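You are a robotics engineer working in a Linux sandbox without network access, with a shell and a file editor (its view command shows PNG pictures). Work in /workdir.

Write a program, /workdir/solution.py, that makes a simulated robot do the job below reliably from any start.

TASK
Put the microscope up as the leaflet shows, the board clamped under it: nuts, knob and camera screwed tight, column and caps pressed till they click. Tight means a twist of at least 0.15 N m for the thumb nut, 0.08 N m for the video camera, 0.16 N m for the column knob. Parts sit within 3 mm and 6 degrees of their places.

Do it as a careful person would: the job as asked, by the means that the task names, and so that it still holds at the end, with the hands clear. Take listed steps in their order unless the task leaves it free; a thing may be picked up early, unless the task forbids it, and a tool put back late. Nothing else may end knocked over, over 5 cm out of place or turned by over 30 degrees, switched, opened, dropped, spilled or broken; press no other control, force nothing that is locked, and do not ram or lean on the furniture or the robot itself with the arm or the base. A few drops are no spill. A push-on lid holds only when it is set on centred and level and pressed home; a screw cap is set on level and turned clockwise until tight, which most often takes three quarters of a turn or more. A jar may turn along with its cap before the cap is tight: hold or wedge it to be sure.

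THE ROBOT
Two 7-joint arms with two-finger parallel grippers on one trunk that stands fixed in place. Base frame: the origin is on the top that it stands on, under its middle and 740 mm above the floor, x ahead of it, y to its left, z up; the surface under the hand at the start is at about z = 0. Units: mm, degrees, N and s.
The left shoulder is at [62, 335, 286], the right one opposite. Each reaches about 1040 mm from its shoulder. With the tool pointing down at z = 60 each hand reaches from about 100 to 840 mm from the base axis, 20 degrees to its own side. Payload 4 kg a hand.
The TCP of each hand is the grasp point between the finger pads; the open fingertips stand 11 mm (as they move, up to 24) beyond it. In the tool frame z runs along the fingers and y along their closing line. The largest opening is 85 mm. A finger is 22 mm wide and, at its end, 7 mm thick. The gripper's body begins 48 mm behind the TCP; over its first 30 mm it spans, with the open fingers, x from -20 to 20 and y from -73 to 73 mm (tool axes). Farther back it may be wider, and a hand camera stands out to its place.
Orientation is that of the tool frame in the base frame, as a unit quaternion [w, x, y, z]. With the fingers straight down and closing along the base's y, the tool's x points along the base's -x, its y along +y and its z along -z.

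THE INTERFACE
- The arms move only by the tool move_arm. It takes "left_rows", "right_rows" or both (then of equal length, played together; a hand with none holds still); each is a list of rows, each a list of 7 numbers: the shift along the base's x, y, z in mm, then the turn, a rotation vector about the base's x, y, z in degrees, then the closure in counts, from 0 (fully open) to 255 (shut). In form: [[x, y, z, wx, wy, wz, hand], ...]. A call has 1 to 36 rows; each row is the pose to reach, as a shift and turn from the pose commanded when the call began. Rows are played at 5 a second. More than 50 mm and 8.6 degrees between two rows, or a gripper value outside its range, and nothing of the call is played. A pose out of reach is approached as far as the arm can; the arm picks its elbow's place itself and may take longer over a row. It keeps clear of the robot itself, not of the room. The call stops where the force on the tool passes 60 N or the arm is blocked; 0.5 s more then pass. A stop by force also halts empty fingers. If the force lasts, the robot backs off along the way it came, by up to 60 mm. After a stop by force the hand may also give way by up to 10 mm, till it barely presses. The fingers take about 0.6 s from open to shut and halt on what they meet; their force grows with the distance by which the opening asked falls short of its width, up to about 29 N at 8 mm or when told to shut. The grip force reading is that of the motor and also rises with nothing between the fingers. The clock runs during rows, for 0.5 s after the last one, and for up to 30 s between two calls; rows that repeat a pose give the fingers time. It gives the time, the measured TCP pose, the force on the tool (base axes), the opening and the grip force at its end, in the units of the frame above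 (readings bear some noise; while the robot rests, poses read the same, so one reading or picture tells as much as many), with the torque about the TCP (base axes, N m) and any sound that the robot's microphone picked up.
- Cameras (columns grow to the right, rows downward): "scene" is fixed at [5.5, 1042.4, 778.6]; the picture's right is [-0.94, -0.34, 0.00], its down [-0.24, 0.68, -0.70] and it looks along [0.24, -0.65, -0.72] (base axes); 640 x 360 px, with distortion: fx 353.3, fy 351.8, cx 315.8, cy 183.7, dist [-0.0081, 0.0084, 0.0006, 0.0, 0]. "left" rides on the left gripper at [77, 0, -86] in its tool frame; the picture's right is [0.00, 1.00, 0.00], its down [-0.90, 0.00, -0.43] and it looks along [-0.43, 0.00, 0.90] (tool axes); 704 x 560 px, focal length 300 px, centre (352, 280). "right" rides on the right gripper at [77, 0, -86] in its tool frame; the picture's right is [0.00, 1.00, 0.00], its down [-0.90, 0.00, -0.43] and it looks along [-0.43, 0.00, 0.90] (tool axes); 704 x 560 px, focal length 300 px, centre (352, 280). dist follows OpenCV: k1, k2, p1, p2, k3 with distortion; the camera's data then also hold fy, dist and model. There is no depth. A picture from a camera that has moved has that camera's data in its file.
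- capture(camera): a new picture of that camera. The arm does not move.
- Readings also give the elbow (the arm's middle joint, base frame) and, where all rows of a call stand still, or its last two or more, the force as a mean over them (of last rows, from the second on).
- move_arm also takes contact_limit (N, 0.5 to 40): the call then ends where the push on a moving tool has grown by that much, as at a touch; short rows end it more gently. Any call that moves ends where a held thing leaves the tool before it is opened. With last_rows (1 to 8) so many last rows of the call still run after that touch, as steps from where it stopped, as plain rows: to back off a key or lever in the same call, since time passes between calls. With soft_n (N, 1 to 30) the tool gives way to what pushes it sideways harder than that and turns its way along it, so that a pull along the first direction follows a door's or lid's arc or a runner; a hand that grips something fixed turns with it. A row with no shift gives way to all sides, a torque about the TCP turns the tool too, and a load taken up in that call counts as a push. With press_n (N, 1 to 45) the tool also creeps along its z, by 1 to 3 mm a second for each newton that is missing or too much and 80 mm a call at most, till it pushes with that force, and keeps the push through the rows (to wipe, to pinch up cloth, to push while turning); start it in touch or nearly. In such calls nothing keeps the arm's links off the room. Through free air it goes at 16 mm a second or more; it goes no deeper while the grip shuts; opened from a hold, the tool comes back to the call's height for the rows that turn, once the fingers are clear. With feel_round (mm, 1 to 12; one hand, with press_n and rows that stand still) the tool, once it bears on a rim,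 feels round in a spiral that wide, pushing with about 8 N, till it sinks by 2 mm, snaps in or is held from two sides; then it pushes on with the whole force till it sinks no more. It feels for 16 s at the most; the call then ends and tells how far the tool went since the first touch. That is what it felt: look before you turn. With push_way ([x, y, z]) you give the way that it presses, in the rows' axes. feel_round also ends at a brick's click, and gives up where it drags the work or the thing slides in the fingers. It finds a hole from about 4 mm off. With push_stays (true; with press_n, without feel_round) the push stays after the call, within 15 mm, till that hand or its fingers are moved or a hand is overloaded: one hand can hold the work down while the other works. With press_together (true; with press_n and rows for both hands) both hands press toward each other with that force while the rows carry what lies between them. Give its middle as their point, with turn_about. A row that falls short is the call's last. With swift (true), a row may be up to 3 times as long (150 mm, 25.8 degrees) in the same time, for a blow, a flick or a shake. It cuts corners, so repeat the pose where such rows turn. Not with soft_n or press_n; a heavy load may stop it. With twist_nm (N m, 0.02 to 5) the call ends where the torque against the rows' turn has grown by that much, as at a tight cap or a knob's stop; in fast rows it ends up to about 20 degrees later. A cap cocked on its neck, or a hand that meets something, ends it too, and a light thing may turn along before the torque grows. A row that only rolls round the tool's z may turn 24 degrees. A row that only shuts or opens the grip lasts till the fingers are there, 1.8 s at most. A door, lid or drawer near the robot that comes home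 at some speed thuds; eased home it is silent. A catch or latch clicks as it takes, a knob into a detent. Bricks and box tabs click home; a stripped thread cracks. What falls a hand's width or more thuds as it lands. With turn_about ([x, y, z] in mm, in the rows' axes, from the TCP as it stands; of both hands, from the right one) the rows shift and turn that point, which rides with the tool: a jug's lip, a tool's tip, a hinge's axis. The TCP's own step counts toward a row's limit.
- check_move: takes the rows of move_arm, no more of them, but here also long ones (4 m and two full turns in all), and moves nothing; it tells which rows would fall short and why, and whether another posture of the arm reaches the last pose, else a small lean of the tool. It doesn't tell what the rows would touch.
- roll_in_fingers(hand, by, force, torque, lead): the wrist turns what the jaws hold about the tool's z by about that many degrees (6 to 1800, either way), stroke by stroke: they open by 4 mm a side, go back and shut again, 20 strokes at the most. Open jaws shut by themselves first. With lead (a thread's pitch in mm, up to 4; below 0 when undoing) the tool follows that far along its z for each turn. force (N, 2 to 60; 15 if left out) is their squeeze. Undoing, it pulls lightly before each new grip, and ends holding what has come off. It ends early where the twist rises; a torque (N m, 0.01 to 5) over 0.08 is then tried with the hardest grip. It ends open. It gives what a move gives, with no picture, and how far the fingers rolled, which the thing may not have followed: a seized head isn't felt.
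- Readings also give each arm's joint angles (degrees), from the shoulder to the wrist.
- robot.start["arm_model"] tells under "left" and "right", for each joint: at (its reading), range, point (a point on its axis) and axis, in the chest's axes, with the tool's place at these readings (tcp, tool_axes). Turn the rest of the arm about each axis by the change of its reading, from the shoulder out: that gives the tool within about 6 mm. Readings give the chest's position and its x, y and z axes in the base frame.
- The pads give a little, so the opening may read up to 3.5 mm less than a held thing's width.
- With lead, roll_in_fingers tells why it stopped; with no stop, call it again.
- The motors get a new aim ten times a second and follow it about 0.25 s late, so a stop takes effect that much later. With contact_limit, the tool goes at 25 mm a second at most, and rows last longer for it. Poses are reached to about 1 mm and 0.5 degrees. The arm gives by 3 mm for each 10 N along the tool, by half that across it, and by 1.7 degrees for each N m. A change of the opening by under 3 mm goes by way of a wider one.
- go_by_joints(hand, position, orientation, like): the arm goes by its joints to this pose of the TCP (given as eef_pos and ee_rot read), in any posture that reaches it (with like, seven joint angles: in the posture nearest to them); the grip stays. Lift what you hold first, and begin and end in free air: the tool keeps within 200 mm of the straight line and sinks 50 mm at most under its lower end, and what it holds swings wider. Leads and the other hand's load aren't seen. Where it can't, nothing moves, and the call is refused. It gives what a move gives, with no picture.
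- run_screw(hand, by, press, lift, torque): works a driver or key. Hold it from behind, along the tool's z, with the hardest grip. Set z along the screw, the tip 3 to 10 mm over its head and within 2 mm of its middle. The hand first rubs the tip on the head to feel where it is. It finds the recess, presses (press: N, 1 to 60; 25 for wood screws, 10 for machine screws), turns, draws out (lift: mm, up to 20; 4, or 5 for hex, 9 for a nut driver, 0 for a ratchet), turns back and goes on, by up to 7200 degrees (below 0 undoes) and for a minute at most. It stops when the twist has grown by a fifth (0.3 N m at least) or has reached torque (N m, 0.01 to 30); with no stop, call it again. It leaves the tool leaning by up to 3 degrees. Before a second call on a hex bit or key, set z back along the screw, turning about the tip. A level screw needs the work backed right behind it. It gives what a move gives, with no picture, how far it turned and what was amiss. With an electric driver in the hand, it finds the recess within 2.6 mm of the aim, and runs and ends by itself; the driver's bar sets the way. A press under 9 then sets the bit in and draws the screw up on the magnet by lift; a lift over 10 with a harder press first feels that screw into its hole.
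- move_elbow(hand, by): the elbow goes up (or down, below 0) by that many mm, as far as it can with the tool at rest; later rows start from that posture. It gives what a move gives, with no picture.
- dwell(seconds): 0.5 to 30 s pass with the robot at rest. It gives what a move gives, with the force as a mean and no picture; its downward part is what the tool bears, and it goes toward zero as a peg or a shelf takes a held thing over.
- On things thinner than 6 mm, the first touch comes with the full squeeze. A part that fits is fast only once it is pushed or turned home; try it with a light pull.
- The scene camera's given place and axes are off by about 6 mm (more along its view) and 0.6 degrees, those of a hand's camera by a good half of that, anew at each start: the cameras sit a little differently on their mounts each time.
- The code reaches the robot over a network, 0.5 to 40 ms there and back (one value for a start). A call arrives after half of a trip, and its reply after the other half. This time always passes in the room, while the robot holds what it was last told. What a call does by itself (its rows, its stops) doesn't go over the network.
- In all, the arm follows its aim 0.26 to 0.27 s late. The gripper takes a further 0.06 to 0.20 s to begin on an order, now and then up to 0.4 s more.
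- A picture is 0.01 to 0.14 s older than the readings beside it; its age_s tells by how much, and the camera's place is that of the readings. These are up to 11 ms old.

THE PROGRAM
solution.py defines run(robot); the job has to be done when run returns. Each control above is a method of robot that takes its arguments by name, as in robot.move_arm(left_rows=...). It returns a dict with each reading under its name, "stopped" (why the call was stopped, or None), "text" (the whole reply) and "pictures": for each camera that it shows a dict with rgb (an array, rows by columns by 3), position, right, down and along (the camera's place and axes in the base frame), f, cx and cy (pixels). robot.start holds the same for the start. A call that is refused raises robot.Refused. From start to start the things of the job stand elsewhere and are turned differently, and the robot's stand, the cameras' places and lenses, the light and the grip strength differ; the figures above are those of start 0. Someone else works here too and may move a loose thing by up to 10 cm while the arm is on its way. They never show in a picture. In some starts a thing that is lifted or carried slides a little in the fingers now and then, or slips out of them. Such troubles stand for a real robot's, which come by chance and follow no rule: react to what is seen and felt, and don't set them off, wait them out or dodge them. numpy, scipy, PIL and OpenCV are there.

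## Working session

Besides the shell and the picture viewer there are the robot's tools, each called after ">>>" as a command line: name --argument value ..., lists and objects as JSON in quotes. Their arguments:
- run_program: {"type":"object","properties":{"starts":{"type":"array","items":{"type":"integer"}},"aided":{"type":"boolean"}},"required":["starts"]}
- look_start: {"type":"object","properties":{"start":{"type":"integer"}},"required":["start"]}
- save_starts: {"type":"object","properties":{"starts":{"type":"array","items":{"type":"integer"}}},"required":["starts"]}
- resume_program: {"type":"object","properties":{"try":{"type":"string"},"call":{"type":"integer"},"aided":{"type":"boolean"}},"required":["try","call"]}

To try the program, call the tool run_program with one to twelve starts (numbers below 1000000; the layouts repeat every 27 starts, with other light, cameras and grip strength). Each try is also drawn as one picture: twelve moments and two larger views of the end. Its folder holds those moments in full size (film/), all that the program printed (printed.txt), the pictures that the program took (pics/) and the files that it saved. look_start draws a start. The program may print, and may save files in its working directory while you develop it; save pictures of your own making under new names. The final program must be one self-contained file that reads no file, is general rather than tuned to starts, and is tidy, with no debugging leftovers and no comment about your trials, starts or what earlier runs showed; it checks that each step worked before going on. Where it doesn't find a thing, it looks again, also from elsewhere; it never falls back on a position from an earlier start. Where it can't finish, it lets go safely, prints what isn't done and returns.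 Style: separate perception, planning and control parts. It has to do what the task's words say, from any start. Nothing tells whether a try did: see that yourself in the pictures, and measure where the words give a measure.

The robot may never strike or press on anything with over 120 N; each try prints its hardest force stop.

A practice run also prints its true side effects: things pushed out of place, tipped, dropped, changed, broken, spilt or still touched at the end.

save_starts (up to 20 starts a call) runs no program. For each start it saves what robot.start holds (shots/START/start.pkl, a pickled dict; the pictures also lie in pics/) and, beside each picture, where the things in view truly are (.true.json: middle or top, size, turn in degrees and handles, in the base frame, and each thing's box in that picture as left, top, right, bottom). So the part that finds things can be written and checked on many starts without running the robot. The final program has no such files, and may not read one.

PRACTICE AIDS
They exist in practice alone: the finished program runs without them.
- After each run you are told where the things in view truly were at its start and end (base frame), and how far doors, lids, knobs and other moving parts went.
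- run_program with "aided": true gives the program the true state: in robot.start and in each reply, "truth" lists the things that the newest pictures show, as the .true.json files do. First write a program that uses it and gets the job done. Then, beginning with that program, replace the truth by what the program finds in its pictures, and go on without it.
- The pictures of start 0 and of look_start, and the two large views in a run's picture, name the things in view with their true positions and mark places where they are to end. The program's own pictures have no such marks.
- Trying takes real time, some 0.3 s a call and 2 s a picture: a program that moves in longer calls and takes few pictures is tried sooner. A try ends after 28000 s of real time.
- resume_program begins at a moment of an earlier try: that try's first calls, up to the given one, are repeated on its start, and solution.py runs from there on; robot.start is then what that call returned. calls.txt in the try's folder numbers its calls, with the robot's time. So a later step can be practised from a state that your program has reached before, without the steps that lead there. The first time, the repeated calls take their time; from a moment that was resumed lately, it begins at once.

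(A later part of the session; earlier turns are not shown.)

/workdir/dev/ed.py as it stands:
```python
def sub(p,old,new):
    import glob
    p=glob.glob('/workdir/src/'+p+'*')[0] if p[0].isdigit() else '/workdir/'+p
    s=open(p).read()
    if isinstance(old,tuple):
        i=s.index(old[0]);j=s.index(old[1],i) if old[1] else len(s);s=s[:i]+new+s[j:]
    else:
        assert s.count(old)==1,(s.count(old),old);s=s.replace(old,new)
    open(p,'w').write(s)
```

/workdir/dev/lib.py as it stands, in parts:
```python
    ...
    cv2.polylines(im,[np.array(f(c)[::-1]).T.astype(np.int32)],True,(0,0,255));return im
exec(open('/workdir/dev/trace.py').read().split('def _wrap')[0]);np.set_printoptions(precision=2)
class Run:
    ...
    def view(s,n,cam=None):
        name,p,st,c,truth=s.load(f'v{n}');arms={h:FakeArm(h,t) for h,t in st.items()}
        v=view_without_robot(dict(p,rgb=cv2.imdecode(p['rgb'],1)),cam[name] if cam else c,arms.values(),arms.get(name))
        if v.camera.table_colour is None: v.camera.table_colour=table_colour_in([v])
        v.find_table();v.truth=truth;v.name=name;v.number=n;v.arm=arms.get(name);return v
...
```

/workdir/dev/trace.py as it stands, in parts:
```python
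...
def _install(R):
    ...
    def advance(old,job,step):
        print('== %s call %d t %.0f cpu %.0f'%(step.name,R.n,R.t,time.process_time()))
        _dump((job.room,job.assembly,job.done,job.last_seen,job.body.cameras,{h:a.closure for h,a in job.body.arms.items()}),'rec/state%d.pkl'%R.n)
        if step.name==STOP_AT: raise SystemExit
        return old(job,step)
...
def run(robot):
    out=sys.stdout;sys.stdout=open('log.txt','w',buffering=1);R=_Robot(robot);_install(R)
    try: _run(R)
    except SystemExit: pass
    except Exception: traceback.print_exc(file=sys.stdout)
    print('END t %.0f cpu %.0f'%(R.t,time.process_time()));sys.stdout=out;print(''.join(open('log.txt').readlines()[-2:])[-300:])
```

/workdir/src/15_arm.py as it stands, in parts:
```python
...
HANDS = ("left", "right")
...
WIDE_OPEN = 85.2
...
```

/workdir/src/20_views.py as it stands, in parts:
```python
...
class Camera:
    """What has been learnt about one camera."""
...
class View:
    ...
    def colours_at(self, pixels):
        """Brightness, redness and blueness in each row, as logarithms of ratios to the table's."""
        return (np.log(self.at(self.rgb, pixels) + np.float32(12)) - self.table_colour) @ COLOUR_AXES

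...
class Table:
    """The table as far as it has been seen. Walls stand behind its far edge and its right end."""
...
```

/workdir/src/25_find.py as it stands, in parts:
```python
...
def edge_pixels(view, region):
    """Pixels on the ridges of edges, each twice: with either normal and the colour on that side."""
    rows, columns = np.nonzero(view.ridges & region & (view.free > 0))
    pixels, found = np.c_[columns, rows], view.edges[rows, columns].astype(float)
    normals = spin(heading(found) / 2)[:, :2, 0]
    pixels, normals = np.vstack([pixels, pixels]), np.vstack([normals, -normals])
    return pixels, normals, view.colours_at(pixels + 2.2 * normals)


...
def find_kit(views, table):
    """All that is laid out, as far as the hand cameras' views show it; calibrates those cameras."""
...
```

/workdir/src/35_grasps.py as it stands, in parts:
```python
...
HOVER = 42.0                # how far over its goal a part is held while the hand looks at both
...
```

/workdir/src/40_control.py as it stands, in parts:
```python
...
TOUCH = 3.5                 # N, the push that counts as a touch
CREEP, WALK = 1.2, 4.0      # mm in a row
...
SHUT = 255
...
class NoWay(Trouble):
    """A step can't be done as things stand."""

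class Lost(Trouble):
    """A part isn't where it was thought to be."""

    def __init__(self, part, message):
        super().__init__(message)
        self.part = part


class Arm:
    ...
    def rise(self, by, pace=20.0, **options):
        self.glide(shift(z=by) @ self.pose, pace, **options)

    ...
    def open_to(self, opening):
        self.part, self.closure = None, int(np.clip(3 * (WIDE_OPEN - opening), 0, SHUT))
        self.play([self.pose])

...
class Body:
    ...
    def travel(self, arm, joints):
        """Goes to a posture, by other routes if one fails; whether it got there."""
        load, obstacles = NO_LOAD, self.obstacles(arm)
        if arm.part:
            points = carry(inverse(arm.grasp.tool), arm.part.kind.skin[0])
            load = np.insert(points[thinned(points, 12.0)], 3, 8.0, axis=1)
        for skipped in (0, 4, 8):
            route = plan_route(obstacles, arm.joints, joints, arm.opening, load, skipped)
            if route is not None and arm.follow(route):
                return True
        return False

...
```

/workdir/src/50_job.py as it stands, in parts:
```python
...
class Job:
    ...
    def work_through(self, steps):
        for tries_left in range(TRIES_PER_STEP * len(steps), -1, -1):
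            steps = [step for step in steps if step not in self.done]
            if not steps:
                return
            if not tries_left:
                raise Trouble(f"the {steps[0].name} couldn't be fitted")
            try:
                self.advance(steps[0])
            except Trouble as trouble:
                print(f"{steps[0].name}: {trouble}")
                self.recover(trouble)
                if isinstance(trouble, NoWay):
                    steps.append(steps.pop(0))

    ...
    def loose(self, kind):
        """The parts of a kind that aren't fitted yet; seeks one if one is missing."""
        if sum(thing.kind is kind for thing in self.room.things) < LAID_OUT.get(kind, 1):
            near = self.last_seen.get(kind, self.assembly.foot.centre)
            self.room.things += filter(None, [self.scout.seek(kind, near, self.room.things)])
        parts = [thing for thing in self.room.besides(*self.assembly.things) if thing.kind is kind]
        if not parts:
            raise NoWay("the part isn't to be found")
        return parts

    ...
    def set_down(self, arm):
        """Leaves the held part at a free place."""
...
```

```bash
cd /workdir; cat > sm <<'E'
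#!/bin/bash
# sm run [from-step-regex]
grep -v "^   #" /workdir/runs/$1*/log.txt | awk -v p="${2:-.}" '$0~p{f=1} f' | sed 's/  */ /g; s/\[ /[/g; s/ \]/]/g; s/\. / /g; s/\.\]/]/g; s/-0 /0 /g' | cut -c1-150
E
chmod +x sm; ./sm 028_start7
```

```text
== upper spacer call 0 t 0 cpu 1
 PLAN upper spacer right cost 2.0 w 28 z [0 0 -100] tip [0 0 6] from [342.6 264.7 12] 2s
 again v2 column spacer False marks 0.00 delta [0 0 0 0 0 -0]
upper spacer: the part is no longer where it was seen
== upper spacer call 9 t 1228 cpu 3
 SEEK column spacer [342.6 264.7 12] v50 None
upper spacer: the part isn't to be found
== upper spacer call 181 t 1598 cpu 14
 SEEK column spacer [342.6 264.7 12] v98 None
upper spacer: the part isn't to be found
== upper spacer call 355 t 1978 cpu 25
 SEEK column spacer [342.6 264.7 12] v146 None
upper spacer: the part isn't to be found
== upper spacer call 530 t 2355 cpu 35
 SEEK column spacer [342.6 264.7 12] v194 None
upper spacer: the part isn't to be found
== upper spacer call 705 t 2738 cpu 45
 SEEK column spacer [342.6 264.7 12] v242 None
upper spacer: the part isn't to be found
== upper spacer call 880 t 3129 cpu 56
 SEEK column spacer [342.6 264.7 12] v290 None
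upper spacer: the part isn't to be found
== upper spacer call 1055 t 3518 cpu 67
 SEEK column spacer [342.6 264.7 12] v338 None
upper spacer: the part isn't to be found
Giving up: the upper spacer couldn't be fitted.
Not done: upper spacer, screen bracket, column knob, zoom lens, video camera, right side lamp, left side lamp, screen.
END t 3904 cpu 78
```

```bash
cd /workdir; python - <<'E'
exec(open('/workdir/dev/ed.py').read())
sub('40','class Lost(Trouble):','''class DeadEnd(Exception):
    """The job can't be finished."""


class Lost(Trouble):''')
sub('50','''            raise NoWay("the part isn't to be found")''','''            raise DeadEnd(f"the {kind.name} isn't to be found")''')
sub('50','''        except Trouble as trouble:
            print(f"Giving up''','''        except (Trouble, DeadEnd) as trouble:
            print(f"Giving up''')
sub('50','''            if arm.part:
                self.set_down(arm)
''','''            if arm.part:
                self.set_down(arm)
            elif arm.closure == SHUT:
                arm.rise(HOVER, WALK, contact_limit=2 * TOUCH)
                arm.open_to(WIDE_OPEN)
''')
sub('dev/trace.py',"        if step.name==STOP_AT: raise SystemExit","        if step.name==STOP_AT or R.t>4200 or time.process_time()>500: raise SystemExit")
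sub('dev/trace.py',"print('END t %.0f cpu %.0f'%(R.t,time.process_time()))","print('END t %.0f cpu %.0f mb %d'%(R.t,time.process_time(),__import__('resource').getrusage(0).ru_maxrss/1024))")
sub('dev/trace.py',"print(''.join(open('log.txt').readlines()[-2:])[-300:])","print(*[l[:40].strip() for l in open('log.txt').readlines()[-2:]])")
E
cat > /tmp/a.py <<'E'
exec(open('/workdir/dev/lib.py').read())
import resource
print(resource.getrusage(0).ru_maxrss/1024)
R=Run('021_start7');cams={n:Camera() for n in ('scene',*HANDS)};V=[R.view(n,cams) for n in range(1,31)];print(resource.getrusage(0).ru_maxrss/1024)
tb=Table(V);T=find_kit(V[3:],tb);print(resource.getrusage(0).ru_maxrss/1024,time.process_time())
E
OPENBLAS_NUM_THREADS=1 python /tmp/a.py; free -m; df -h /workdir | tail -1; du -sh runs; ./mk
```

```text
82.24609375
225.45703125
340.36328125 33.49973101
               total        used        free      shared  buff/cache   available
Mem:            3984         356        3502          13         350        3627
Swap:              0           0           0
/dev/vda        252G  3.0G   79G   4% /
1.5G	runs
```

```bash
cd /workdir && python - <<'E'
exec(open('/workdir/dev/ed.py').read())
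sub('25','    return pixels, normals, view.colours_at(pixels + 2.2 * normals)','    return [np.float32(part) for part in (pixels, normals, view.colours_at(pixels + 2.2 * normals))]')
E
OPENBLAS_NUM_THREADS=1 python /tmp/a.py; ./mk
```

```text
82.17578125
225.2890625
333.91796875 35.27060642
```

>>> run_program --starts '[14,15,16,17,18,19,20,21,22,25]'

```text
start 14: the program ran to its end; ended at 322 s after 169 calls; force stops 0; side effects: none; picture: runs/029_start14/film.png
truly, at the start (base frame, mm): microscope foot middle [255.0, 145.0, 20.0], turned 170.0 degrees; stage plate middle [288.0, 323.0, 6.0], turned 51.0 degrees; logic board middle [151.0, 465.0, 15.0], turned -102.0 degrees; column spacer middle [544.0, 466.0, 12.0], turned 45.0 degrees; board clamp middle [147.0, 345.0, 5.0], turned 103.0 degrees; column spacer middle [415.0, 54.0, 12.0], turned 109.0 degrees; ring light middle [277.0, -22.0, 12.0], turned -99.0 degrees; lens arm middle [204.0, -140.0, 15.0], turned -86.0 degrees; zoom lens middle [84.0, -88.0, 38.0], turned -61.0 degrees; screen bracket middle [408.0, -51.0, 10.0], turned -99.0 degrees; small screen middle [477.0, -210.0, 55.0], turned -90.0 degrees; side lamp middle [591.0, -160.0, 8.0], turned -25.0 degrees; side lamp middle [302.0, -259.0, 9.0], turned -110.0 degrees; thumb nut middle [436.0, 159.0, 7.0], turned -125.0 degrees; dimmer cap middle [476.0, 71.0, 8.0], turned 95.0 degrees; thumb nut middle [338.0, 476.0, 7.0], turned -70.0 degrees
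truly, at the end (base frame, mm): microscope foot middle [255.0, 145.0, 20.0], turned 170.0 degrees; stage plate middle [258.0, 160.0, 20.0], turned -10.0 degrees; logic board middle [258.0, 160.0, 25.0], turned 170.0 degrees; board clamp middle [220.0, 167.0, 27.0], turned 170.0 degrees; column spacer middle [544.0, 466.0, 12.0], turned 45.0 degrees; board clamp middle [147.0, 345.0, 5.0], turned 103.0 degrees; column spacer middle [415.0, 54.0, 12.0], turned 109.0 degrees; ring light middle [277.0, -22.0, 12.0], turned -99.0 degrees; lens arm middle [204.0, -140.0, 15.0], turned -86.0 degrees; zoom lens middle [84.0, -88.0, 38.0], turned -61.0 degrees; screen bracket middle [408.0, -51.0, 10.0], turned -99.0 degrees; small screen middle [477.0, -210.0, 55.0], turned -90.0 degrees; side lamp middle [591.0, -160.0, 8.0], turned -25.0 degrees; side lamp middle [302.0, -259.0, 9.0], turned -110.0 degrees; thumb nut middle [436.0, 159.0, 7.0], turned -125.0 degrees; dimmer cap middle [476.0, 71.0, 8.0], turned 95.0 degrees
Not done: left board clamp, right thumb END t 322 cpu 57 mb 325

start 15: the program ran to its end; ended at 313 s after 156 calls; force stops 0; side effects: scope clamp0 is still touched; picture: runs/029_start15/film.png
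truly, at the start (base frame, mm): microscope foot middle [242.0, 350.0, 20.0], turned -64.0 degrees; stage plate middle [445.0, 716.0, 6.0], turned 8.0 degrees; logic board middle [243.0, 541.0, 15.0], turned -71.0 degrees; board clamp middle [269.0, 640.0, 5.0], turned 1.0 degrees; column spacer middle [454.0, 325.0, 12.0], turned 39.0 degrees; board clamp middle [128.0, 509.0, 5.0], turned -104.0 degrees; column spacer middle [259.0, 695.0, 12.0], turned -175.0 degrees; ring light middle [158.0, 61.0, 12.0], turned 178.0 degrees; lens arm middle [161.0, -66.0, 15.0], turned 67.0 degrees; zoom lens middle [184.0, 174.0, 38.0], turned 59.0 degrees; screen bracket middle [371.0, 113.0, 10.0], turned -90.0 degrees; small screen middle [454.0, 29.0, 55.0], turned -88.0 degrees; side lamp middle [440.0, 413.0, 8.0], turned 58.0 degrees; side lamp middle [292.0, 163.0, 9.0], turned -95.0 degrees; thumb nut middle [100.0, 618.0, 7.0], turned -50.0 degrees; dimmer cap middle [392.0, 315.0, 8.0], turned 150.0 degrees
truly, at the end (base frame, mm): microscope foot middle [242.0, 350.0, 20.0], turned -64.0 degrees; stage plate middle [227.0, 343.0, 20.0], turned -64.0 degrees; logic board middle [227.0, 344.0, 25.0], turned -64.0 degrees; board clamp middle [-44.0, 621.0, 424.0], turned 110.0 degrees; column spacer middle [454.0, 325.0, 12.0], turned 39.0 degrees; board clamp middle [128.0, 509.0, 5.0], turned -104.0 degrees; column spacer middle [259.0, 695.0, 12.0], turned -175.0 degrees; ring light middle [158.0, 61.0, 12.0], turned 178.0 degrees; lens arm middle [161.0, -66.0, 15.0], turned 67.0 degrees; zoom lens middle [184.0, 174.0, 38.0], turned 59.0 degrees; screen bracket middle [371.0, 113.0, 10.0], turned -90.0 degrees; small screen middle [454.0, 29.0, 55.0],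 turned -88.0 degrees; side lamp middle [440.0, 413.0, 8.0], turned 58.0 degrees; side lamp middle [292.0, 163.0, 9.0], turned -95.0 degrees; thumb nut middle [100.0, 618.0, 7.0], turned -50.0 degrees; dimmer cap middle [392.0, 315.0, 8.0], turned 150.0 degrees
Not done: right board clamp, left board END t 313 cpu 46 mb 462

start 16: the program ran to its end; ended at 2159 s after 1087 calls; force stops 0; side effects: none; picture: runs/029_start16/film.png
truly, at the start (base frame, mm): microscope foot middle [250.0, -191.0, 20.0], turned -176.0 degrees; stage plate middle [131.0, 54.0, 6.0], turned -136.0 degrees; logic board middle [310.0, 159.0, 15.0], turned -109.0 degrees; board clamp middle [275.0, 71.0, 5.0], turned 164.0 degrees; column spacer middle [503.0, 159.0, 12.0], turned 4.0 degrees; board clamp middle [544.0, 246.0, 5.0], turned -57.0 degrees; column spacer middle [313.0, 237.0, 12.0], turned -27.0 degrees; ring light middle [251.0, -556.0, 12.0], turned -84.0 degrees; lens arm middle [329.0, -437.0, 15.0], turned 163.0 degrees; zoom lens middle [514.0, -394.0, 38.0], turned 157.0 degrees; screen bracket middle [95.0, -168.0, 10.0], turned -94.0 degrees; small screen middle [427.0, -460.0, 55.0], turned -90.0 degrees; side lamp middle [229.0, -358.0, 9.0], turned 171.0 degrees; side lamp middle [406.0, -187.0, 8.0], turned 26.0 degrees; thumb nut middle [189.0, -44.0, 7.0], turned 146.0 degrees; dimmer cap middle [391.0, -41.0, 8.0], turned 80.0 degrees
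truly, at the end (base frame, mm): microscope foot middle [250.0, -194.0, 20.0], turned -174.0 degrees; stage plate middle [249.0, -179.0, 20.0], turned -175.0 degrees; logic board middle [249.0, -179.0, 25.0], turned -175.0 degrees; board clamp middle [287.0, -176.0, 27.0], turned 5.0 degrees; column spacer middle [256.0, -249.0, 134.0], turned -175.0 degrees; board clamp middle [211.0, -183.0, 27.0], turned -175.0 degrees; column spacer middle [256.0, -249.0, 56.0], turned 5.0 degrees; ring light middle [252.0, -206.0, 79.0], turned -175.0 degrees; lens arm middle [252.0, -209.0, 106.0], turned -175.0 degrees; zoom lens middle [250.0, -179.0, 111.0], turned -99.0 degrees; screen bracket middle [207.0, -253.0, 155.0], turned -175.0 degrees; small screen middle [167.0, -257.0, 195.0], turned -175.0 degrees; side lamp middle [318.0, -173.0, 51.0], turned 5.0 degrees; side lamp middle [180.0, -186.0, 51.0], turned -174.0 degrees; thumb nut middle [207.0, -183.0, 38.0], turned 135.0 degrees; dimmer cap middle [173.0, -144.0, 22.0], turned 64.0 degrees
The microscope is put up. END t 2159 cpu 256 mb 944

start 17: the program did not end by itself; ended at 1843 s after 1000 calls; force stops 0; side effects: none; picture: runs/029_start17/film.png
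truly, at the start (base frame, mm): microscope foot middle [364.0, -135.0, 20.0], turned -179.0 degrees; stage plate middle [380.0, 34.0, 6.0], turned 106.0 degrees; logic board middle [297.0, 190.0, 15.0], turned -58.0 degrees; board clamp middle [216.0, -277.0, 5.0], turned 101.0 degrees; column spacer middle [479.0, 252.0, 12.0], turned -67.0 degrees; board clamp middle [359.0, -261.0, 5.0], turned -74.0 degrees; column spacer middle [203.0, -128.0, 12.0], turned -43.0 degrees; ring light middle [287.0, -379.0, 12.0], turned 77.0 degrees; lens arm middle [307.0, -476.0, 15.0], turned -93.0 degrees; zoom lens middle [297.0, -289.0, 38.0], turned -32.0 degrees; screen bracket middle [285.0, -566.0, 10.0], turned -171.0 degrees; small screen middle [467.0, -518.0, 55.0], turned -91.0 degrees; side lamp middle [511.0, -439.0, 10.0], turned 104.0 degrees; side lamp middle [149.0, -400.0, 8.0], turned -94.0 degrees; thumb nut middle [531.0, 144.0, 7.0], turned 60.0 degrees; dimmer cap middle [281.0, 82.0, 8.0], turned 56.0 degrees
truly, at the end (base frame, mm): microscope foot middle [364.0, -136.0, 20.0], turned -179.0 degrees; stage plate middle [365.0, -121.0, 20.0], turned -178.0 degrees; logic board middle [365.0, -120.0, 25.0], turned -178.0 degrees; board clamp middle [326.0, -122.0, 27.0], turned -178.0 degrees; column spacer middle [366.0, -191.0, 56.0], turned -179.0 degrees; board clamp middle [403.0, -119.0, 27.0], turned 2.0 degrees; column spacer middle [366.0, -191.0, 134.0], turned 1.0 degrees; ring light middle [365.0, -148.0, 80.0], turned -179.0 degrees; lens arm middle [365.0, -151.0, 106.0], turned -179.0 degrees; zoom lens middle [364.0, -121.0, 111.0], turned 10.0 degrees; screen bracket middle [317.0, -192.0, 155.0], turned -179.0 degrees; small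 screen middle [467.0, -518.0, 55.0], turned -91.0 degrees; side lamp middle [474.0, 182.0, 8.0], turned 0.0 degrees; side lamp middle [149.0, -400.0, 8.0], turned -94.0 degrees; thumb nut middle [322.0, -122.0, 38.0], turned -12.0 degrees; dimmer cap middle [435.0, -77.0, 22.0], turned -3.0 degrees

start 18: the program ran to its end; ended at 4318 s after 1912 calls; force stops 0; side effects: none; picture: runs/029_start18/film.png
truly, at the start (base frame, mm): microscope foot middle [307.0, 235.0, 20.0], turned -91.0 degrees; stage plate middle [450.0, 306.0, 6.0], turned -68.0 degrees; logic board middle [316.0, 547.0, 15.0], turned -114.0 degrees; board clamp middle [189.0, 492.0, 5.0], turned 134.0 degrees; column spacer middle [546.0, 551.0, 12.0], turned -34.0 degrees; board clamp middle [117.0, 410.0, 5.0], turned 71.0 degrees; column spacer middle [458.0, 632.0, 12.0], turned -180.0 degrees; ring light middle [128.0, 100.0, 12.0], turned -86.0 degrees; lens arm middle [122.0, -62.0, 15.0], turned -124.0 degrees; zoom lens middle [119.0, -225.0, 38.0], turned 179.0 degrees; screen bracket middle [357.0, 44.0, 10.0], turned -70.0 degrees; small screen middle [471.0, -118.0, 55.0], turned -90.0 degrees; side lamp middle [435.0, 31.0, 8.0], turned -154.0 degrees; side lamp middle [460.0, 142.0, 8.0], turned 44.0 degrees; thumb nut middle [165.0, 275.0, 7.0], turned -112.0 degrees; dimmer cap middle [154.0, 339.0, 8.0], turned -157.0 degrees
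truly, at the end (base frame, mm): microscope foot middle [305.0, 231.0, 20.0], turned -92.0 degrees; stage plate middle [289.0, 231.0, 20.0], turned -92.0 degrees; logic board middle [290.0, 232.0, 25.0], turned -92.0 degrees; board clamp middle [288.0, 194.0, 27.0], turned -92.0 degrees; column spacer middle [546.0, 551.0, 12.0], turned -34.0 degrees; board clamp middle [291.0, 270.0, 27.0], turned 88.0 degrees; column spacer middle [458.0, 632.0, 12.0], turned -180.0 degrees; ring light middle [128.0, 100.0, 12.0], turned -86.0 degrees; lens arm middle [122.0, -62.0, 15.0], turned -124.0 degrees; screen bracket middle [357.0, 44.0, 10.0], turned -70.0 degrees; small screen middle [471.0, -118.0, 55.0], turned -90.0 degrees; side lamp middle [435.0, 31.0, 8.0], turned -154.0 degrees; side lamp middle [460.0, 142.0, 8.0], turned 44.0 degrees; thumb nut middle [165.0, 275.0, 7.0], turned -112.0 degrees; dimmer cap middle [154.0, 339.0, 8.0], turned -157.0 degrees; thumb nut middle [289.0, 190.0, 38.0], turned 116.0 degrees
== right thumb nut call 1912 t 4318 cpu END t 4318 cpu 160 mb 316

start 19: the program ran to its end; ended at 2030 s after 1094 calls; force stops 0; side effects: none; picture: runs/029_start19/film.png
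truly, at the start (base frame, mm): microscope foot middle [332.0, -155.0, 20.0], turned -40.0 degrees; stage plate middle [154.0, -228.0, 6.0], turned -163.0 degrees; logic board middle [146.0, 56.0, 15.0], turned -48.0 degrees; board clamp middle [129.0, -69.0, 5.0], turned -45.0 degrees; column spacer middle [294.0, 219.0, 12.0], turned -127.0 degrees; board clamp middle [354.0, 244.0, 5.0], turned 98.0 degrees; column spacer middle [38.0, 244.0, 12.0], turned -55.0 degrees; ring light middle [473.0, -308.0, 12.0], turned -62.0 degrees; lens arm middle [508.0, -524.0, 15.0], turned 57.0 degrees; zoom lens middle [608.0, -430.0, 38.0], turned -11.0 degrees; screen bracket middle [637.0, -366.0, 10.0], turned 139.0 degrees; small screen middle [694.0, -243.0, 55.0], turned -44.0 degrees; side lamp middle [492.0, -60.0, 9.0], turned -90.0 degrees; side lamp middle [545.0, -210.0, 8.0], turned 42.0 degrees; thumb nut middle [276.0, 53.0, 7.0], turned -72.0 degrees; dimmer cap middle [147.0, 174.0, 8.0], turned -53.0 degrees
truly, at the end (base frame, mm): microscope foot middle [333.0, -154.0, 20.0], turned -40.0 degrees; stage plate middle [324.0, -165.0, 20.0], turned 140.0 degrees; logic board middle [324.0, -166.0, 25.0], turned -40.0 degrees; column spacer middle [368.0, -112.0, 134.0], turned 140.0 degrees; board clamp middle [353.0, -190.0, 27.0], turned -40.0 degrees; ring light middle [341.0, -145.0, 80.0], turned -40.0 degrees; lens arm middle [343.0, -143.0, 106.0], turned -40.0 degrees; zoom lens middle [323.0, -166.0, 111.0], turned 142.0 degrees; screen bracket middle [406.0, -144.0, 155.0], turned -40.0 degrees; small screen middle [437.0, -171.0, 195.0], turned -40.0 degrees; side lamp middle [270.0, -121.0, 51.0], turned 140.0 degrees; side lamp middle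 [375.0, -210.0, 51.0], turned -40.0 degrees; thumb nut middle [355.0, -193.0, 38.0], turned -146.0 degrees; dimmer cap middle [350.0, -244.0, 22.0], turned -64.0 degrees; thumb nut middle [291.0, -138.0, 38.0], turned -19.0 degrees; dimmer cap middle [241.0, -151.0, 22.0], turned -30.0 degrees
The microscope is put up. END t 2030 cpu 220 mb 874

start 20: the program ran to its end; ended at 835 s after 404 calls; force stops 0; side effects: none; picture: runs/029_start20/film.png
truly, at the start (base frame, mm): microscope foot middle [226.0, 230.0, 20.0], turned 105.0 degrees; stage plate middle [146.0, 422.0, 6.0], turned 86.0 degrees; logic board middle [174.0, 569.0, 15.0], turned -78.0 degrees; board clamp middle [303.0, 660.0, 5.0], turned -55.0 degrees; column spacer middle [395.0, 645.0, 12.0], turned -23.0 degrees; board clamp middle [383.0, 348.0, 5.0], turned -155.0 degrees; column spacer middle [278.0, 558.0, 12.0], turned 60.0 degrees; ring light middle [173.0, 21.0, 12.0], turned -61.0 degrees; lens arm middle [161.0, -110.0, 15.0], turned 81.0 degrees; zoom lens middle [320.0, -154.0, 38.0], turned 26.0 degrees; screen bracket middle [387.0, 50.0, 10.0], turned -93.0 degrees; small screen middle [468.0, -82.0, 55.0], turned -85.0 degrees; side lamp middle [597.0, -72.0, 9.0], turned -122.0 degrees; side lamp middle [449.0, 258.0, 8.0], turned -166.0 degrees; thumb nut middle [305.0, 415.0, 7.0], turned -70.0 degrees; dimmer cap middle [238.0, 432.0, 8.0], turned -160.0 degrees
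truly, at the end (base frame, mm): microscope foot middle [226.0, 230.0, 20.0], turned 105.0 degrees; stage plate middle [241.0, 233.0, 20.0], turned -75.0 degrees; logic board middle [240.0, 233.0, 25.0], turned 105.0 degrees; board clamp middle [303.0, 660.0, 5.0], turned -55.0 degrees; column spacer middle [395.0, 645.0, 12.0], turned -23.0 degrees; board clamp middle [383.0, 348.0, 5.0], turned -155.0 degrees; column spacer middle [278.0, 558.0, 12.0], turned 60.0 degrees; ring light middle [173.0, 21.0, 12.0], turned -61.0 degrees; lens arm middle [161.0, -110.0, 15.0], turned 81.0 degrees; zoom lens middle [320.0, -154.0, 38.0], turned 26.0 degrees; screen bracket middle [387.0, 50.0, 10.0], turned -93.0 degrees; small screen middle [468.0, -82.0, 55.0], turned -85.0 degrees; side lamp middle [597.0, -72.0, 9.0], turned -122.0 degrees; side lamp middle [449.0, 258.0, 8.0], turned -166.0 degrees; thumb nut middle [305.0, 415.0, 7.0], turned -70.0 degrees; dimmer cap middle [238.0, 432.0, 8.0], turned -160.0 degrees
Not done: logic board, right board clamp END t 835 cpu 91 mb 837

start 21: the program ran to its end; ended at 59 s after 33 calls; force stops 0; side effects: none; picture: runs/029_start21/film.png
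truly, at the start (base frame, mm): microscope foot middle [264.0, -166.0, 20.0], turned -68.0 degrees; stage plate middle [66.0, -62.0, 6.0], turned 43.0 degrees; logic board middle [104.0, 87.0, 15.0], turned -42.0 degrees; board clamp middle [34.0, -158.0, 5.0], turned 159.0 degrees; column spacer middle [215.0, 91.0, 12.0], turned -67.0 degrees; board clamp middle [251.0, 269.0, 5.0], turned -91.0 degrees; column spacer middle [1.0, 193.0, 12.0], turned 92.0 degrees; ring light middle [428.0, -20.0, 12.0], turned -157.0 degrees; lens arm middle [676.0, -403.0, 15.0], turned 137.0 degrees; zoom lens middle [555.0, -419.0, 38.0], turned 105.0 degrees; screen bracket middle [626.0, -335.0, 10.0], turned -135.0 degrees; small screen middle [698.0, -236.0, 55.0], turned -45.0 degrees; side lamp middle [776.0, -189.0, 8.0], turned -81.0 degrees; side lamp middle [360.0, -411.0, 8.0], turned -92.0 degrees; thumb nut middle [121.0, 168.0, 7.0], turned 18.0 degrees; dimmer cap middle [-13.0, 104.0, 8.0], turned -160.0 degrees
truly, at the end (base frame, mm): microscope foot middle [264.0, -166.0, 20.0], turned -68.0 degrees; stage plate middle [66.0, -62.0, 6.0], turned 43.0 degrees; logic board middle [104.0, 87.0, 15.0], turned -42.0 degrees; board clamp middle [34.0, -158.0, 5.0], turned 159.0 degrees; column spacer middle [215.0, 91.0, 12.0], turned -67.0 degrees; board clamp middle [251.0, 269.0, 5.0], turned -91.0 degrees; column spacer middle [1.0, 193.0, 12.0], turned 92.0 degrees; ring light middle [428.0, -20.0, 12.0], turned -157.0 degrees; lens arm middle [676.0, -403.0, 15.0], turned 137.0 degrees; zoom lens middle [555.0, -419.0, 38.0], turned 105.0 degrees; screen bracket middle [626.0, -335.0, 10.0], turned -135.0 degrees; small screen middle [698.0, -236.0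, 55.0], turned -45.0 degrees; side lamp middle [776.0, -189.0, 8.0], turned -81.0 degrees; side lamp middle [360.0, -411.0, 8.0], turned -92.0 degrees; thumb nut middle [121.0, 168.0, 7.0], turned 18.0 degrees; dimmer cap middle [-13.0, 104.0, 8.0], turned -160.0 degrees
Not done: stage plate, logic board, righ END t 59 cpu 51 mb 280

start 22: the program ran to its end; ended at 1816 s after 970 calls; force stops 1, the hardest at 60 N; side effects: scope lamp1 is still touched; picture: runs/029_start22/film.png
truly, at the start (base frame, mm): microscope foot middle [358.0, -146.0, 20.0], turned -88.0 degrees; stage plate middle [117.0, -24.0, 6.0], turned 91.0 degrees; logic board middle [193.0, 129.0, 15.0], turned -72.0 degrees; board clamp middle [246.0, -154.0, 5.0], turned -113.0 degrees; column spacer middle [519.0, 168.0, 12.0], turned 90.0 degrees; board clamp middle [313.0, 6.0, 5.0], turned -104.0 degrees; column spacer middle [278.0, 169.0, 12.0], turned 42.0 degrees; ring light middle [288.0, -362.0, 12.0], turned -25.0 degrees; lens arm middle [187.0, -552.0, 15.0], turned -101.0 degrees; zoom lens middle [314.0, -580.0, 38.0], turned 138.0 degrees; screen bracket middle [186.0, -218.0, 10.0], turned 75.0 degrees; small screen middle [477.0, -510.0, 55.0], turned -90.0 degrees; side lamp middle [492.0, -93.0, 8.0], turned 14.0 degrees; side lamp middle [663.0, -477.0, 9.0], turned -84.0 degrees; thumb nut middle [235.0, 226.0, 7.0], turned 18.0 degrees; dimmer cap middle [534.0, 97.0, 8.0], turned 141.0 degrees
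truly, at the end (base frame, mm): microscope foot middle [358.0, -145.0, 20.0], turned -88.0 degrees; stage plate middle [343.0, -146.0, 20.0], turned 92.0 degrees; logic board middle [343.0, -146.0, 25.0], turned -88.0 degrees; column spacer middle [413.0, -144.0, 134.0], turned 91.0 degrees; board clamp middle [342.0, -107.0, 27.0], turned 92.0 degrees; column spacer middle [413.0, -143.0, 56.0], turned -89.0 degrees; ring light middle [370.0, -144.0, 79.0], turned -89.0 degrees; lens arm middle [373.0, -144.0, 106.0], turned -89.0 degrees; zoom lens middle [343.0, -145.0, 111.0], turned 123.0 degrees; screen bracket middle [413.0, -192.0, 155.0], turned -89.0 degrees; small screen middle [477.0, -510.0, 55.0], turned -90.0 degrees; side lamp middle [492.0, -93.0, 8.0], turned 14.0 degrees; side lamp middle [-30.0, -621.0, 432.0], turned 160.0 degrees; thumb nut middle [342.0, -104.0, 38.0], turned -72.0 degrees; dimmer cap middle [303.0, -219.0, 22.0], turned 19.0 degrees; thumb nut middle [344.0, -188.0, 38.0], turned 92.0 degrees
Not done: right side lamp, left side lam END t 1816 cpu 140 mb 1089

start 25: the program ran to its end; ended at 861 s after 488 calls; force stops 0; side effects: none; picture: runs/029_start25/film.png
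truly, at the start (base frame, mm): microscope foot middle [220.0, -41.0, 20.0], turned 6.0 degrees; stage plate middle [140.0, 100.0, 6.0], turned 0.0 degrees; logic board middle [253.0, 159.0, 15.0], turned -111.0 degrees; board clamp middle [357.0, -190.0, 5.0], turned 34.0 degrees; column spacer middle [276.0, 269.0, 12.0], turned -57.0 degrees; column spacer middle [431.0, 304.0, 12.0], turned -102.0 degrees; ring light middle [269.0, -210.0, 12.0], turned 14.0 degrees; lens arm middle [235.0, -496.0, 15.0], turned 164.0 degrees; zoom lens middle [189.0, -340.0, 38.0], turned -163.0 degrees; screen bracket middle [403.0, -65.0, 10.0], turned -141.0 degrees; small screen middle [477.0, -410.0, 55.0], turned -90.0 degrees; side lamp middle [348.0, -383.0, 8.0], turned -15.0 degrees; side lamp middle [611.0, -361.0, 9.0], turned -119.0 degrees; thumb nut middle [486.0, 271.0, 7.0], turned 135.0 degrees; dimmer cap middle [162.0, 349.0, 8.0], turned 46.0 degrees; thumb nut middle [333.0, 217.0, 7.0], turned -126.0 degrees
truly, at the end (base frame, mm): microscope foot middle [221.0, -41.0, 20.0], turned 6.0 degrees; stage plate middle [222.0, -56.0, 20.0], turned -174.0 degrees; logic board middle [222.0, -55.0, 25.0], turned 6.0 degrees; board clamp middle [261.0, -52.0, 27.0], turned 7.0 degrees; column spacer middle [276.0, 269.0, 12.0], turned -57.0 degrees; board clamp middle [184.0, -60.0, 27.0], turned -174.0 degrees; column spacer middle [431.0, 304.0, 12.0], turned -102.0 degrees; ring light middle [269.0, -210.0, 12.0], turned 14.0 degrees; lens arm middle [235.0, -496.0, 15.0], turned 164.0 degrees; zoom lens middle [189.0, -340.0, 38.0], turned -163.0 degrees; screen bracket middle [403.0, -65.0, 10.0], turned -141.0 degrees; small screen middle [477.0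, -410.0, 55.0], turned -90.0 degrees; side lamp middle [348.0, -383.0, 8.0], turned -15.0 degrees; side lamp middle [611.0, -361.0, 9.0], turned -119.0 degrees; thumb nut middle [264.0, -51.0, 38.0], turned 59.0 degrees; dimmer cap middle [162.0, 349.0, 8.0], turned 46.0 degrees
Not done: right dimmer cap, left dimmer END t 861 cpu 52 mb 621
```

```bash
cd /workdir; cat > tr <<'E'
#!/bin/bash
# troubles of a batch
for d in /workdir/runs/$1_start${2:-*}; do echo "${d##*_}: $(grep -v -E "^ |^==|: done|^Not done|^END|^The micro" $d/log.txt | uniq -c | sed 's/^ *1 //; s/^ *//' | cut -c1-90 | tr '\n' '|')"; done
E
chmod +x tr; ./tr 029; grep -c REFUSED runs/029*/log.txt | tr '\n' ' ' | sed 's/runs.029_start//g; s/.log.txt//g'; dmesg 2>/dev/null | grep -i "killed process" | tail -2 | cut -c1-150
```

```text
start14: 15 left board clamp: the right arm has no clear way|Giving up: the left board clamp couldn't be fitted.|
start15: right board clamp: the part can't be put in its place as it is held|Giving up: the part can't be put in its place as it is held.|
start16: 
start17: column knob: the part is no longer where it was seen|
start18: 13 right thumb nut: the part didn't get tight|
start19: 
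start20: stage plate: the stage plate slipped out of the fingers|stage plate: the part is no longer where it was seen|stage plate: the part lies differently than it was seen|logic board: the logic board slipped out of the fingers|Giving up: the logic board isn't to be found.|
start21: 8 stage plate: no hand can bring the part to its place|Giving up: the stage plate couldn't be fitted.|
start22: zoom lens: the part lies differently than it was seen|right side lamp: the right arm has no clear way|Giving up: the right arm has no clear way.|
start25: stage plate: the fingers didn't get hold of the part|stage plate: the part lies differently than it was seen|16 right dimmer cap: the right arm has no clear way|Giving up: the right dimmer cap couldn't be fitted.|
14:0 15:0 16:0 17:0 18:0 19:1 20:1 21:0 22:0 25:0 
```

```bash
cd /workdir && for d in runs/029*; do echo ${d##*_} $(stat -c %y $d/rec/v1.pkl | cut -c12-19) $(stat -c %y $d/rec/$(ls -tr $d/rec | grep state | head -1) | cut -c12-19) $(stat -c %y $d/log.txt | cut -c12-19) $(grep "^   #" $d/log.txt | tail -1 | cut -d' ' -f4,5); done; grep "^==" runs/029_start16/log.txt | sed 's/== //; s/ call / /' | tr '\n' ';'
```

```text
start14 16:18:23 16:21:50 16:24:56 #169 322
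start15 16:18:25 16:22:02 16:24:51 #156 313
start16 16:18:06 16:19:55 17:08:49 #1087 2159
start17 16:18:24 16:21:41 16:53:09 #1000 1843
start18 16:18:06 16:22:01 17:50:51 #1912 4318
start19 16:18:22 16:19:31 17:05:05 #1093 2030
start20 16:18:41 16:22:07 16:31:39 #403 835
start21 16:18:39 16:21:59 16:22:06 #33 59
start22 16:18:07 16:21:18 16:50:19 #970 1816
start25 16:18:06 16:21:28 16:33:35 #488 861
stage plate 47 t 86 cpu 22;logic board 73 t 148 cpu 24;right board clamp 93 t 178 cpu 25;left board clamp 119 t 220 cpu 27;right thumb nut 145 t 264 cpu 28;left thumb nut 268 t 496 cpu 30;right dimmer cap 388 t 727 cpu 33;left dimmer cap 413 t 764 cpu 35;column 446 t 827 cpu 36;lower spacer 473 t 876 cpu 37;ring light 498 t 939 cpu 54;lens arm 526 t 993 cpu 57;upper spacer 554 t 1040 cpu 60;screen bracket 585 t 1102 cpu 65;column knob 618 t 1160 cpu 67;zoom lens 796 t 1547 cpu 72;video camera 828 t 1606 cpu 74;right side lamp 924 t 1794 cpu 79;right side lamp 955 t 1876 cpu 119;left side lamp 990 t 1958 cpu 248;left side lamp 1016 t 2020 cpu 250;screen 1046 t 2075 cpu 252;
```

```bash
cd /workdir && ./lg 029_start14 164 170 130 | head -14; ./lg 029_start25 486 490 130 | head -7; ./sm 029_start15 "== right board" | head -6; ./sm 029_start22 "== right side" | head -5; ./lg 029_start22 955 975 130 | grep "#" | head -12
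```

```text
 #164 312 r 1x[0 0 0 0 0 0 0] -> [-44.8 -621.4 451.4] F [-0.1 0.7 -0.8] Tz -0.02 op 85.1 q3 12 
left board clamp: the right arm has no clear way
== left board clamp call 164 t 312 cpu 51
 PLAN left board clamp VIA [301.5 300 0] right cost 12.3 w 33 z [0 26 -97] tip [-3.5 2.6 4] from [146 348.3 5.2] 1s
 #165 314 r 1x[0 0 0 0 0 0 0] -> [-44.8 -621.4 451.4] F [0.1 0.3 -0.4] Tz -0.01 op 85.1 q3 12 
left board clamp: the right arm has no clear way
== left board clamp call 165 t 314 cpu 52
 PLAN left board clamp VIA [301.5 300 0] right cost 12.3 w 33 z [0 26 -97] tip [-3.5 2.6 4] from [146 348.3 5.2] 1s
 #166 316 r 1x[0 0 0 0 0 0 0] -> [-44.8 -621.4 451.4] F [-0.8 -0.7 0.8] Tz 0.00 op 85.1 q3 12 
left board clamp: the right arm has no clear way
== left board clamp call 166 t 316 cpu 53
 PLAN left board clamp VIA [301.5 300 0] right cost 12.3 w 33 z [0 26 -97] tip [-3.5 2.6 4] from [146 348.3 5.2] 1s
 #167 318 r 1x[0 0 0 0 0 0 0] -> [-44.8 -621.4 451.4] F [0.1 0.2 -1.3] Tz -0.02 op 85.1 q3 12 
left board clamp: the right arm has no clear way
 #486 859 r 1x[0 0 0 0 0 0 0] -> [-44.3 -621.5 452] F [-0.3 -0.3 -0.4] Tz 0.00 op 84.9 q3 19 
right dimmer cap: the right arm has no clear way
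== right dimmer cap call 486 t 859 cpu 51
 PLAN right dimmer cap right cost 2.9 w 22 z [12 0 -99] tip [1.2 0 4.8] from [161.1 348.6 7.8] 0s
 #487 860 r 1x[0 0 0 0 0 0 0] -> [-44.3 -621.5 452] F [-0.3 0.2 -0.8] Tz 0.01 op 84.9 q3 19 
right dimmer cap: the right arm has no clear way
== right dimmer cap call 487 t 860 cpu 52
== right board clamp call 126 t 249 cpu 42
 PLAN right board clamp left cost 5.9 w 16 z [-26 0 -97] tip [-2.6 0 7.1] from [272.5 639.8 5.2] 1s
 again v36 board clamp True marks 0.69 0.60 0.69 delta [-0.1 -0.6 0 0 0 1.3]
 held v37 board clamp True marks 0.38 0.50 0.50 0.28 delta [9.9 0.1 -5.5 0.1 -44 0.1]
 measure v37 foot True marks 0.51 0.15 delta [1.2 0.5 0 0 0 0.5]
right board clamp: the part can't be put in its place as it is held
== right side lamp call 954 t 1749 cpu 79
 PLAN right side lamp VIA [340.2 -61.5 13.7] right cost 15.9 w 12 z [0 -82 -57] tip [0 0.1 28] from [661.8 -482.5 8.1] 59s
 again v81 side lamp True marks 0.61 0.06 0.62 delta [-0.8 -0.6 0.4 -0.8 1 0.7]
right side lamp: the right arm has no clear way
Giving up: the right arm has no clear way.
 #955 1780 r 1x[0 0 0 0 0 0 0] -> [342.6 -146 247.9] F [0.1 0.3 -0.3] Tz 0.02 op 85.3 q3 -4 
 #956 1783 r J -> [208.1 -246.5 476] F [0 -0.6 0.5] Tz 0.02 op 85.3 q3 0 
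 #957 1787 r J -> [212.4 -405.5 475.5] F [0.4 0.3 0.1] Tz -0.01 op 85.3 q3 1 
 #958 1792 r J -> [623.7 -497.2 189.3] F [0.1 -0.6 0] Tz 0.01 op 85.3 q3 -2 
 #959 1794 r J -> [623.2 -498.4 86.4] F [-0.6 -0.2 1] Tz -0.03 op 85.3 q3 -1 
 #961 1796 r 1x[0 0 0 0 0 0 171] -> [623.1 -498.4 86.3] F [0 0 -0.6] Tz 0.03 op 27.5 q3 -1 
 #962 1796 r 1x[4.3 0.2 -6.3 -1 0.5 1.1 171] -> [627.1 -497 79] F [0 0 -0.2] Tz 0.00 op 27.5 q3 -1 
 #963 1800 r 15x[31.2 4.3 -47.8 0 0.1 0.1 171] conta=3.5 -> [658.6 -494.8 32.2] F [0.4 0.5 -0.2] Tz -0.02 op 27.5 q3 -6 
 #964 1800 r 1x[-0.2 1.3 -0.6 0.1 0.1 0.1 171] -> [658.9 -493.4 31.5] F [0.2 -0.3 0.4] Tz 0.00 op 27.5 q3 -6 
 #965 1801 r 1x[-0.4 0.4 -0.2 0.1 0.1 0.1 171] -> [658.5 -492.4 31.4] F [-0.6 0.7 -0.8] Tz -0.02 op 27.5 q3 -6 
 #966 1803 r 4x[1.9 0 -3.5 0 0.1 0.1 171] conta=3.5 -> [659.8 -492.1 26.6] F [0.8 0.4 -0.1] Tz -0.02 op 27.5 q3 -7 
 #967 1804 r 1x[0 0 0 0 0 0 255] -> [659.6 -492.3 27.8] F [0.3 -0.5 0] Tz -0.04 op 12.2 q3 -6 
```

```bash
cd /workdir && ./sm 029_start18 "== right thumb" | head -12; n=$(grep -m1 "== right thumb" runs/029_start18/log.txt | awk '{print $6}'); ./lg 029_start18 $n $((n+330)) 150 | grep twist | awk 'NR<3 || NR%4==0' | head -12
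```

```text
== right thumb nut call 180 t 336 cpu 48
 PLAN right thumb nut left cost 2.5 w 24 z [12 0 -99] tip [1.2 0 3.8] from [392.2 551.9 7.1] 1s
 again v41 thumb nut True marks 0.70 0.72 delta [0.5 -0.1 0 0 0 -0]
 held v42 thumb nut True marks 0.76 0.77 0.77 0.76 delta [-0.4 0 1.2 -0.5 1.9 -0]
 measure v42 foot True marks 0.64 0.09 delta [0.9 -1.3 0 0 0 -0]
 lowered thumb nut to 1.1 side [0.2 0.7]
 measure v43 foot True marks 0.64 0.64 delta [-1.6 -0.5 0 0 0 0.1]
 sits v43 thumb nut True marks 0.89 0.87 delta [-0.2 -0.2 0.1 0 0.2 -0]
 measure v44 foot True marks 0.66 delta [1.5 0.7 0 0 0 0.2]
right thumb nut: the part didn't get tight
== right thumb nut call 343 t 659 cpu 50
 measure v45 foot True marks 0.60 0.13 delta [0.5 -0.5 0 0 0 0.1]
 #199 367 l 17x[-4 -0.8 0 0 0 -140 255] twist=0.25 press=4.0 -> [288.6 192.6 64.9] F [-0.4 4 4.7] Tz 0.03 op 23.7 q3 -18 
 #223 409 r 17x[0.7 -0.3 -0.4 0 0 -140 255] twist=0.25 -> [290.6 193.4 64.1] F [-1.6 2.1 -0.2] Tz 0.01 op 24.3 q3 34 
 #233 431 r 17x[0.2 0.5 -0.4 0 0 -140 255] twist=0.25 -> [290.7 193.7 63.4] F [-0.8 3.3 0.4] Tz 0.01 op 24.8 q3 34 
 #259 480 r 17x[0.8 -0.1 -0.4 0 0 -140 255] twist=0.25 -> [290.4 193.1 61.9] F [-1.8 0.6 1.6] Tz 0.02 op 24.0 q3 33 
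 #282 526 r 17x[-0.2 0.3 -0.4 0 0 -140 255] twist=0.25 -> [290.5 193.5 59.9] F [1.5 3.5 0.3] Tz 0.06 op 24.8 q3 32 
 #305 574 r 17x[0.3 1.3 -0.4 0 0 -140 255] twist=0.25 -> [290.7 192.6 58.5] F [0.6 -1.6 0] Tz 0.01 op 24.8 q3 31 
 #327 625 r 17x[0.6 1 -0.4 0 0 -140 255] twist=0.25 -> [290.9 192.7 58.6] F [-0.4 -0.3 2.8] Tz 0.10 op 24.7 q3 31 
 #361 692 r 17x[0 0.3 -0.4 0 0 -140 255] twist=0.25 -> [290.9 191.9 64.2] F [1.5 1.3 2.6] Tz 0.00 op 24.5 q3 34 
 #387 748 r 17x[0.1 -0.5 -0.4 0 0 -140 255] twist=0.25 -> [291 191.5 62.6] F [1 0 -0.6] Tz 0.00 op 24.6 q3 35 
 #406 799 r 17x[0.2 0.4 -0.4 0 0 -140 255] twist=0.25 -> [290.8 192.4 61.2] F [-1.5 -1 3.1] Tz 0.04 op 24.5 q3 35 
 #430 852 r 17x[0.7 0.6 -0.4 0 0 -140 255] twist=0.25 -> [290.8 192.9 59.3] F [-1.6 -0.1 0.1] Tz 0.04 op 24.6 q3 36 
 #449 903 r 17x[0.6 0.9 -0.4 0 0 -140 255] twist=0.25 -> [290.6 192.7 58.5] F [-2.2 -1.9 0.1] Tz 0.07 op 24.9 q3 35 
```

```bash
cd /workdir && cat > dev/screws.py <<'E'
import sys,glob,re
for d in sorted(glob.glob('/workdir/runs/'+sys.argv[1]+'*')):
    out=[];cur=None
    for l in open(d+'/log.txt'):
        if l.startswith('=='): cur=[d.split('_start')[1],l[3:].split(' call')[0]];out.append(cur)
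        elif 'lowered' in l: cur.append('low'+l.split(' to ')[1].split()[0])
        elif 'twist=' in l:
            z=float(re.search(r'-> \[(.*?)\]',l).group(1).split()[2]);cur.append('%.0f%s'%(z,'T' if 'TWIST' in l else '' if re.search(r'q3 \S+\s*$',l) else '!'))
    for c in out:
        if re.search(sys.argv[2],c[1]) and len(c)>3: print(*c)
E
python dev/screws.py 029 "knob|video"; python dev/screws.py "029_start[12][2569]" nut; grep -h -A12 -E "^== (column knob|video|screen call)" <(cat runs/029_start{16,17,19,22}/log.txt | grep -v "^   #") | grep -E "sits.*(knob|video|screen T|screen F)|lowered screen to" | sed 's/  */ /g' | sort -k3 | cut -c1-110
```

```text
16 column knob low-3.5 199 low4.6 206 low3.0 203 204 204 204 203 203 202 202 201 201 201 199 200 199 199 198T 197T
16 video camera low-0.7 182 179 178 177 176 176 177 163T 177T
17 column knob low1.4 205 205 204 204 202 202 203 202 201 201 200 200 200 199 199 199T 199T
17 video camera low-1.5 180 177 178 178 178 176 176 178T 178T
19 column knob low1.7 206 205 204 204 203 203 202 202 202 201 201 200 199 199 198 199T 199T
19 video camera low0.0 181 181 178 178 177 177 177 176T 177T
22 column knob low1.0 205 204 204 204 203 202 202 201 202 200 201 200 200 200 199 198T 198T
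22 video camera low-0.4 181 181 180 177 178 179 177 178T 177T
16 right thumb nut low1.3 64 65 64 64 63 62 62 62 61 62 61 60 60 60 59 59T 59T
16 left thumb nut low0.8 66 65 64 64 63 63 63 61 62 62 61 60 60 59 59 59T 59T
19 right thumb nut low0.1 64 63 64 62 63 62 62 62 61 61 60 60 60 60 59 59T 59T
19 left thumb nut low-0.5 62 65 65 64 64 64 63 62 64 62 62 61 61 60 61 59T 60T
22 right thumb nut low1.7 65 65 64 64 64 62 62 61 61 61 60 59 60 59 60 58T 59T
22 left thumb nut low1.5 64 64 64 64 63 63 62 62 62 61 60 60 60 59 60 59T 59T
25 right thumb nut low0.9 64 65 64 64 63 63 64 61 62 60 60 61 60 60 58 59T 59T
25 left thumb nut low2.0 66 64 64 63 63 63 62 62 61 61 60 61 60 60 59 60T 59T
 sits v61 column knob False marks 0.21 0.22 delta [-0. 0. 0. 0. 0. 0.]
 sits v76 column knob True marks 0.45 0.45 delta [ 0. 0.1 0.1 -0.1 -0.4 0. ]
 sits v71 column knob True marks 0.58 0.57 delta [ 0.1 -0.4 0.2 -0.2 -0. 0. ]
 sits v84 screen True marks 0.77 0.68 delta [-0.4 0. -0.3 -0.2 1.6 0.2]
 sits v90 screen True marks 0.86 0.84 delta [-0.6 0.2 0.4 0.5 1.9 -0. ]
 lowered screen to -2.6 side [-0.4 1.7]
 lowered screen to 2.6 side [-0.4 -0.3]
 sits v68 video camera True marks 0.43 0.41 delta [-0.3 1.6 -1.5 -0.2 0. -0. ]
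 sits v79 video camera True marks 0.72 0.72 delta [ 0.2 -0.6 -0.6 -1.7 0.1 -0. ]
 sits v83 video camera True marks 0.72 0.73 delta [ 0.1 0.3 -0.8 1.3 0.8 0. ]
 sits v76 video camera True marks 0.77 0.80 delta [-0.9 0.1 -1. -0. 2. -0. ]
```

```bash
cd /workdir; n=$(grep -m1 "== video" runs/029_start16/log.txt | awk '{print $5}'); ./lg 029_start16 $((n+68)) $((n+92)) 140 | grep -E "twist|press=20"
```

```text
 #901 1754 r 6x[0 0 0 0 0 0 255] press=20 -> [250.9 -176.5 178.3] F [-1.9 -0.2 17.6] Tz 0.00 op 41.3 q3 -8 
 #902 1758 r 17x[-0.8 -3 -0.5 0 -0.1 -140 255] twist=0.13 press=20 -> [249.3 -179.1 177.2] F [-4.2 1.4 22] Tz 0.06 op 41.3 q3 0 
 #909 1770 r 6x[0 0 0 0 0 0 255] press=20 -> [251.2 -176.4 165.2] F [-1.4 0.4 16.2] Tz 0.02 op 40.7 q3 -8 
 #910 1775 r 17x[-1.3 -3.3 -0.5 0 -0.1 -140 255] twist=0.13 press=20 -> [250.2 -180.7 162.7] F [0.4 -1 0.2] Tz 0.01 op 40.7 q3 1 TWIST 
 #916 1785 r 6x[0 0 0 0 0 0 255] press=20 -> [250.7 -176.9 176.5] F [-5 -1.8 21.7] Tz -0.07 op 41.0 q3 -7 
 #917 1786 r 6x[0.4 -0.8 -0.2 0 0 -46.7 255] twist=0.13 press=20 -> [251 -177.2 176.7] F [-1.4 -1.2 1.4] Tz -0.01 op 41.0 q3 -7 TWIST 
```

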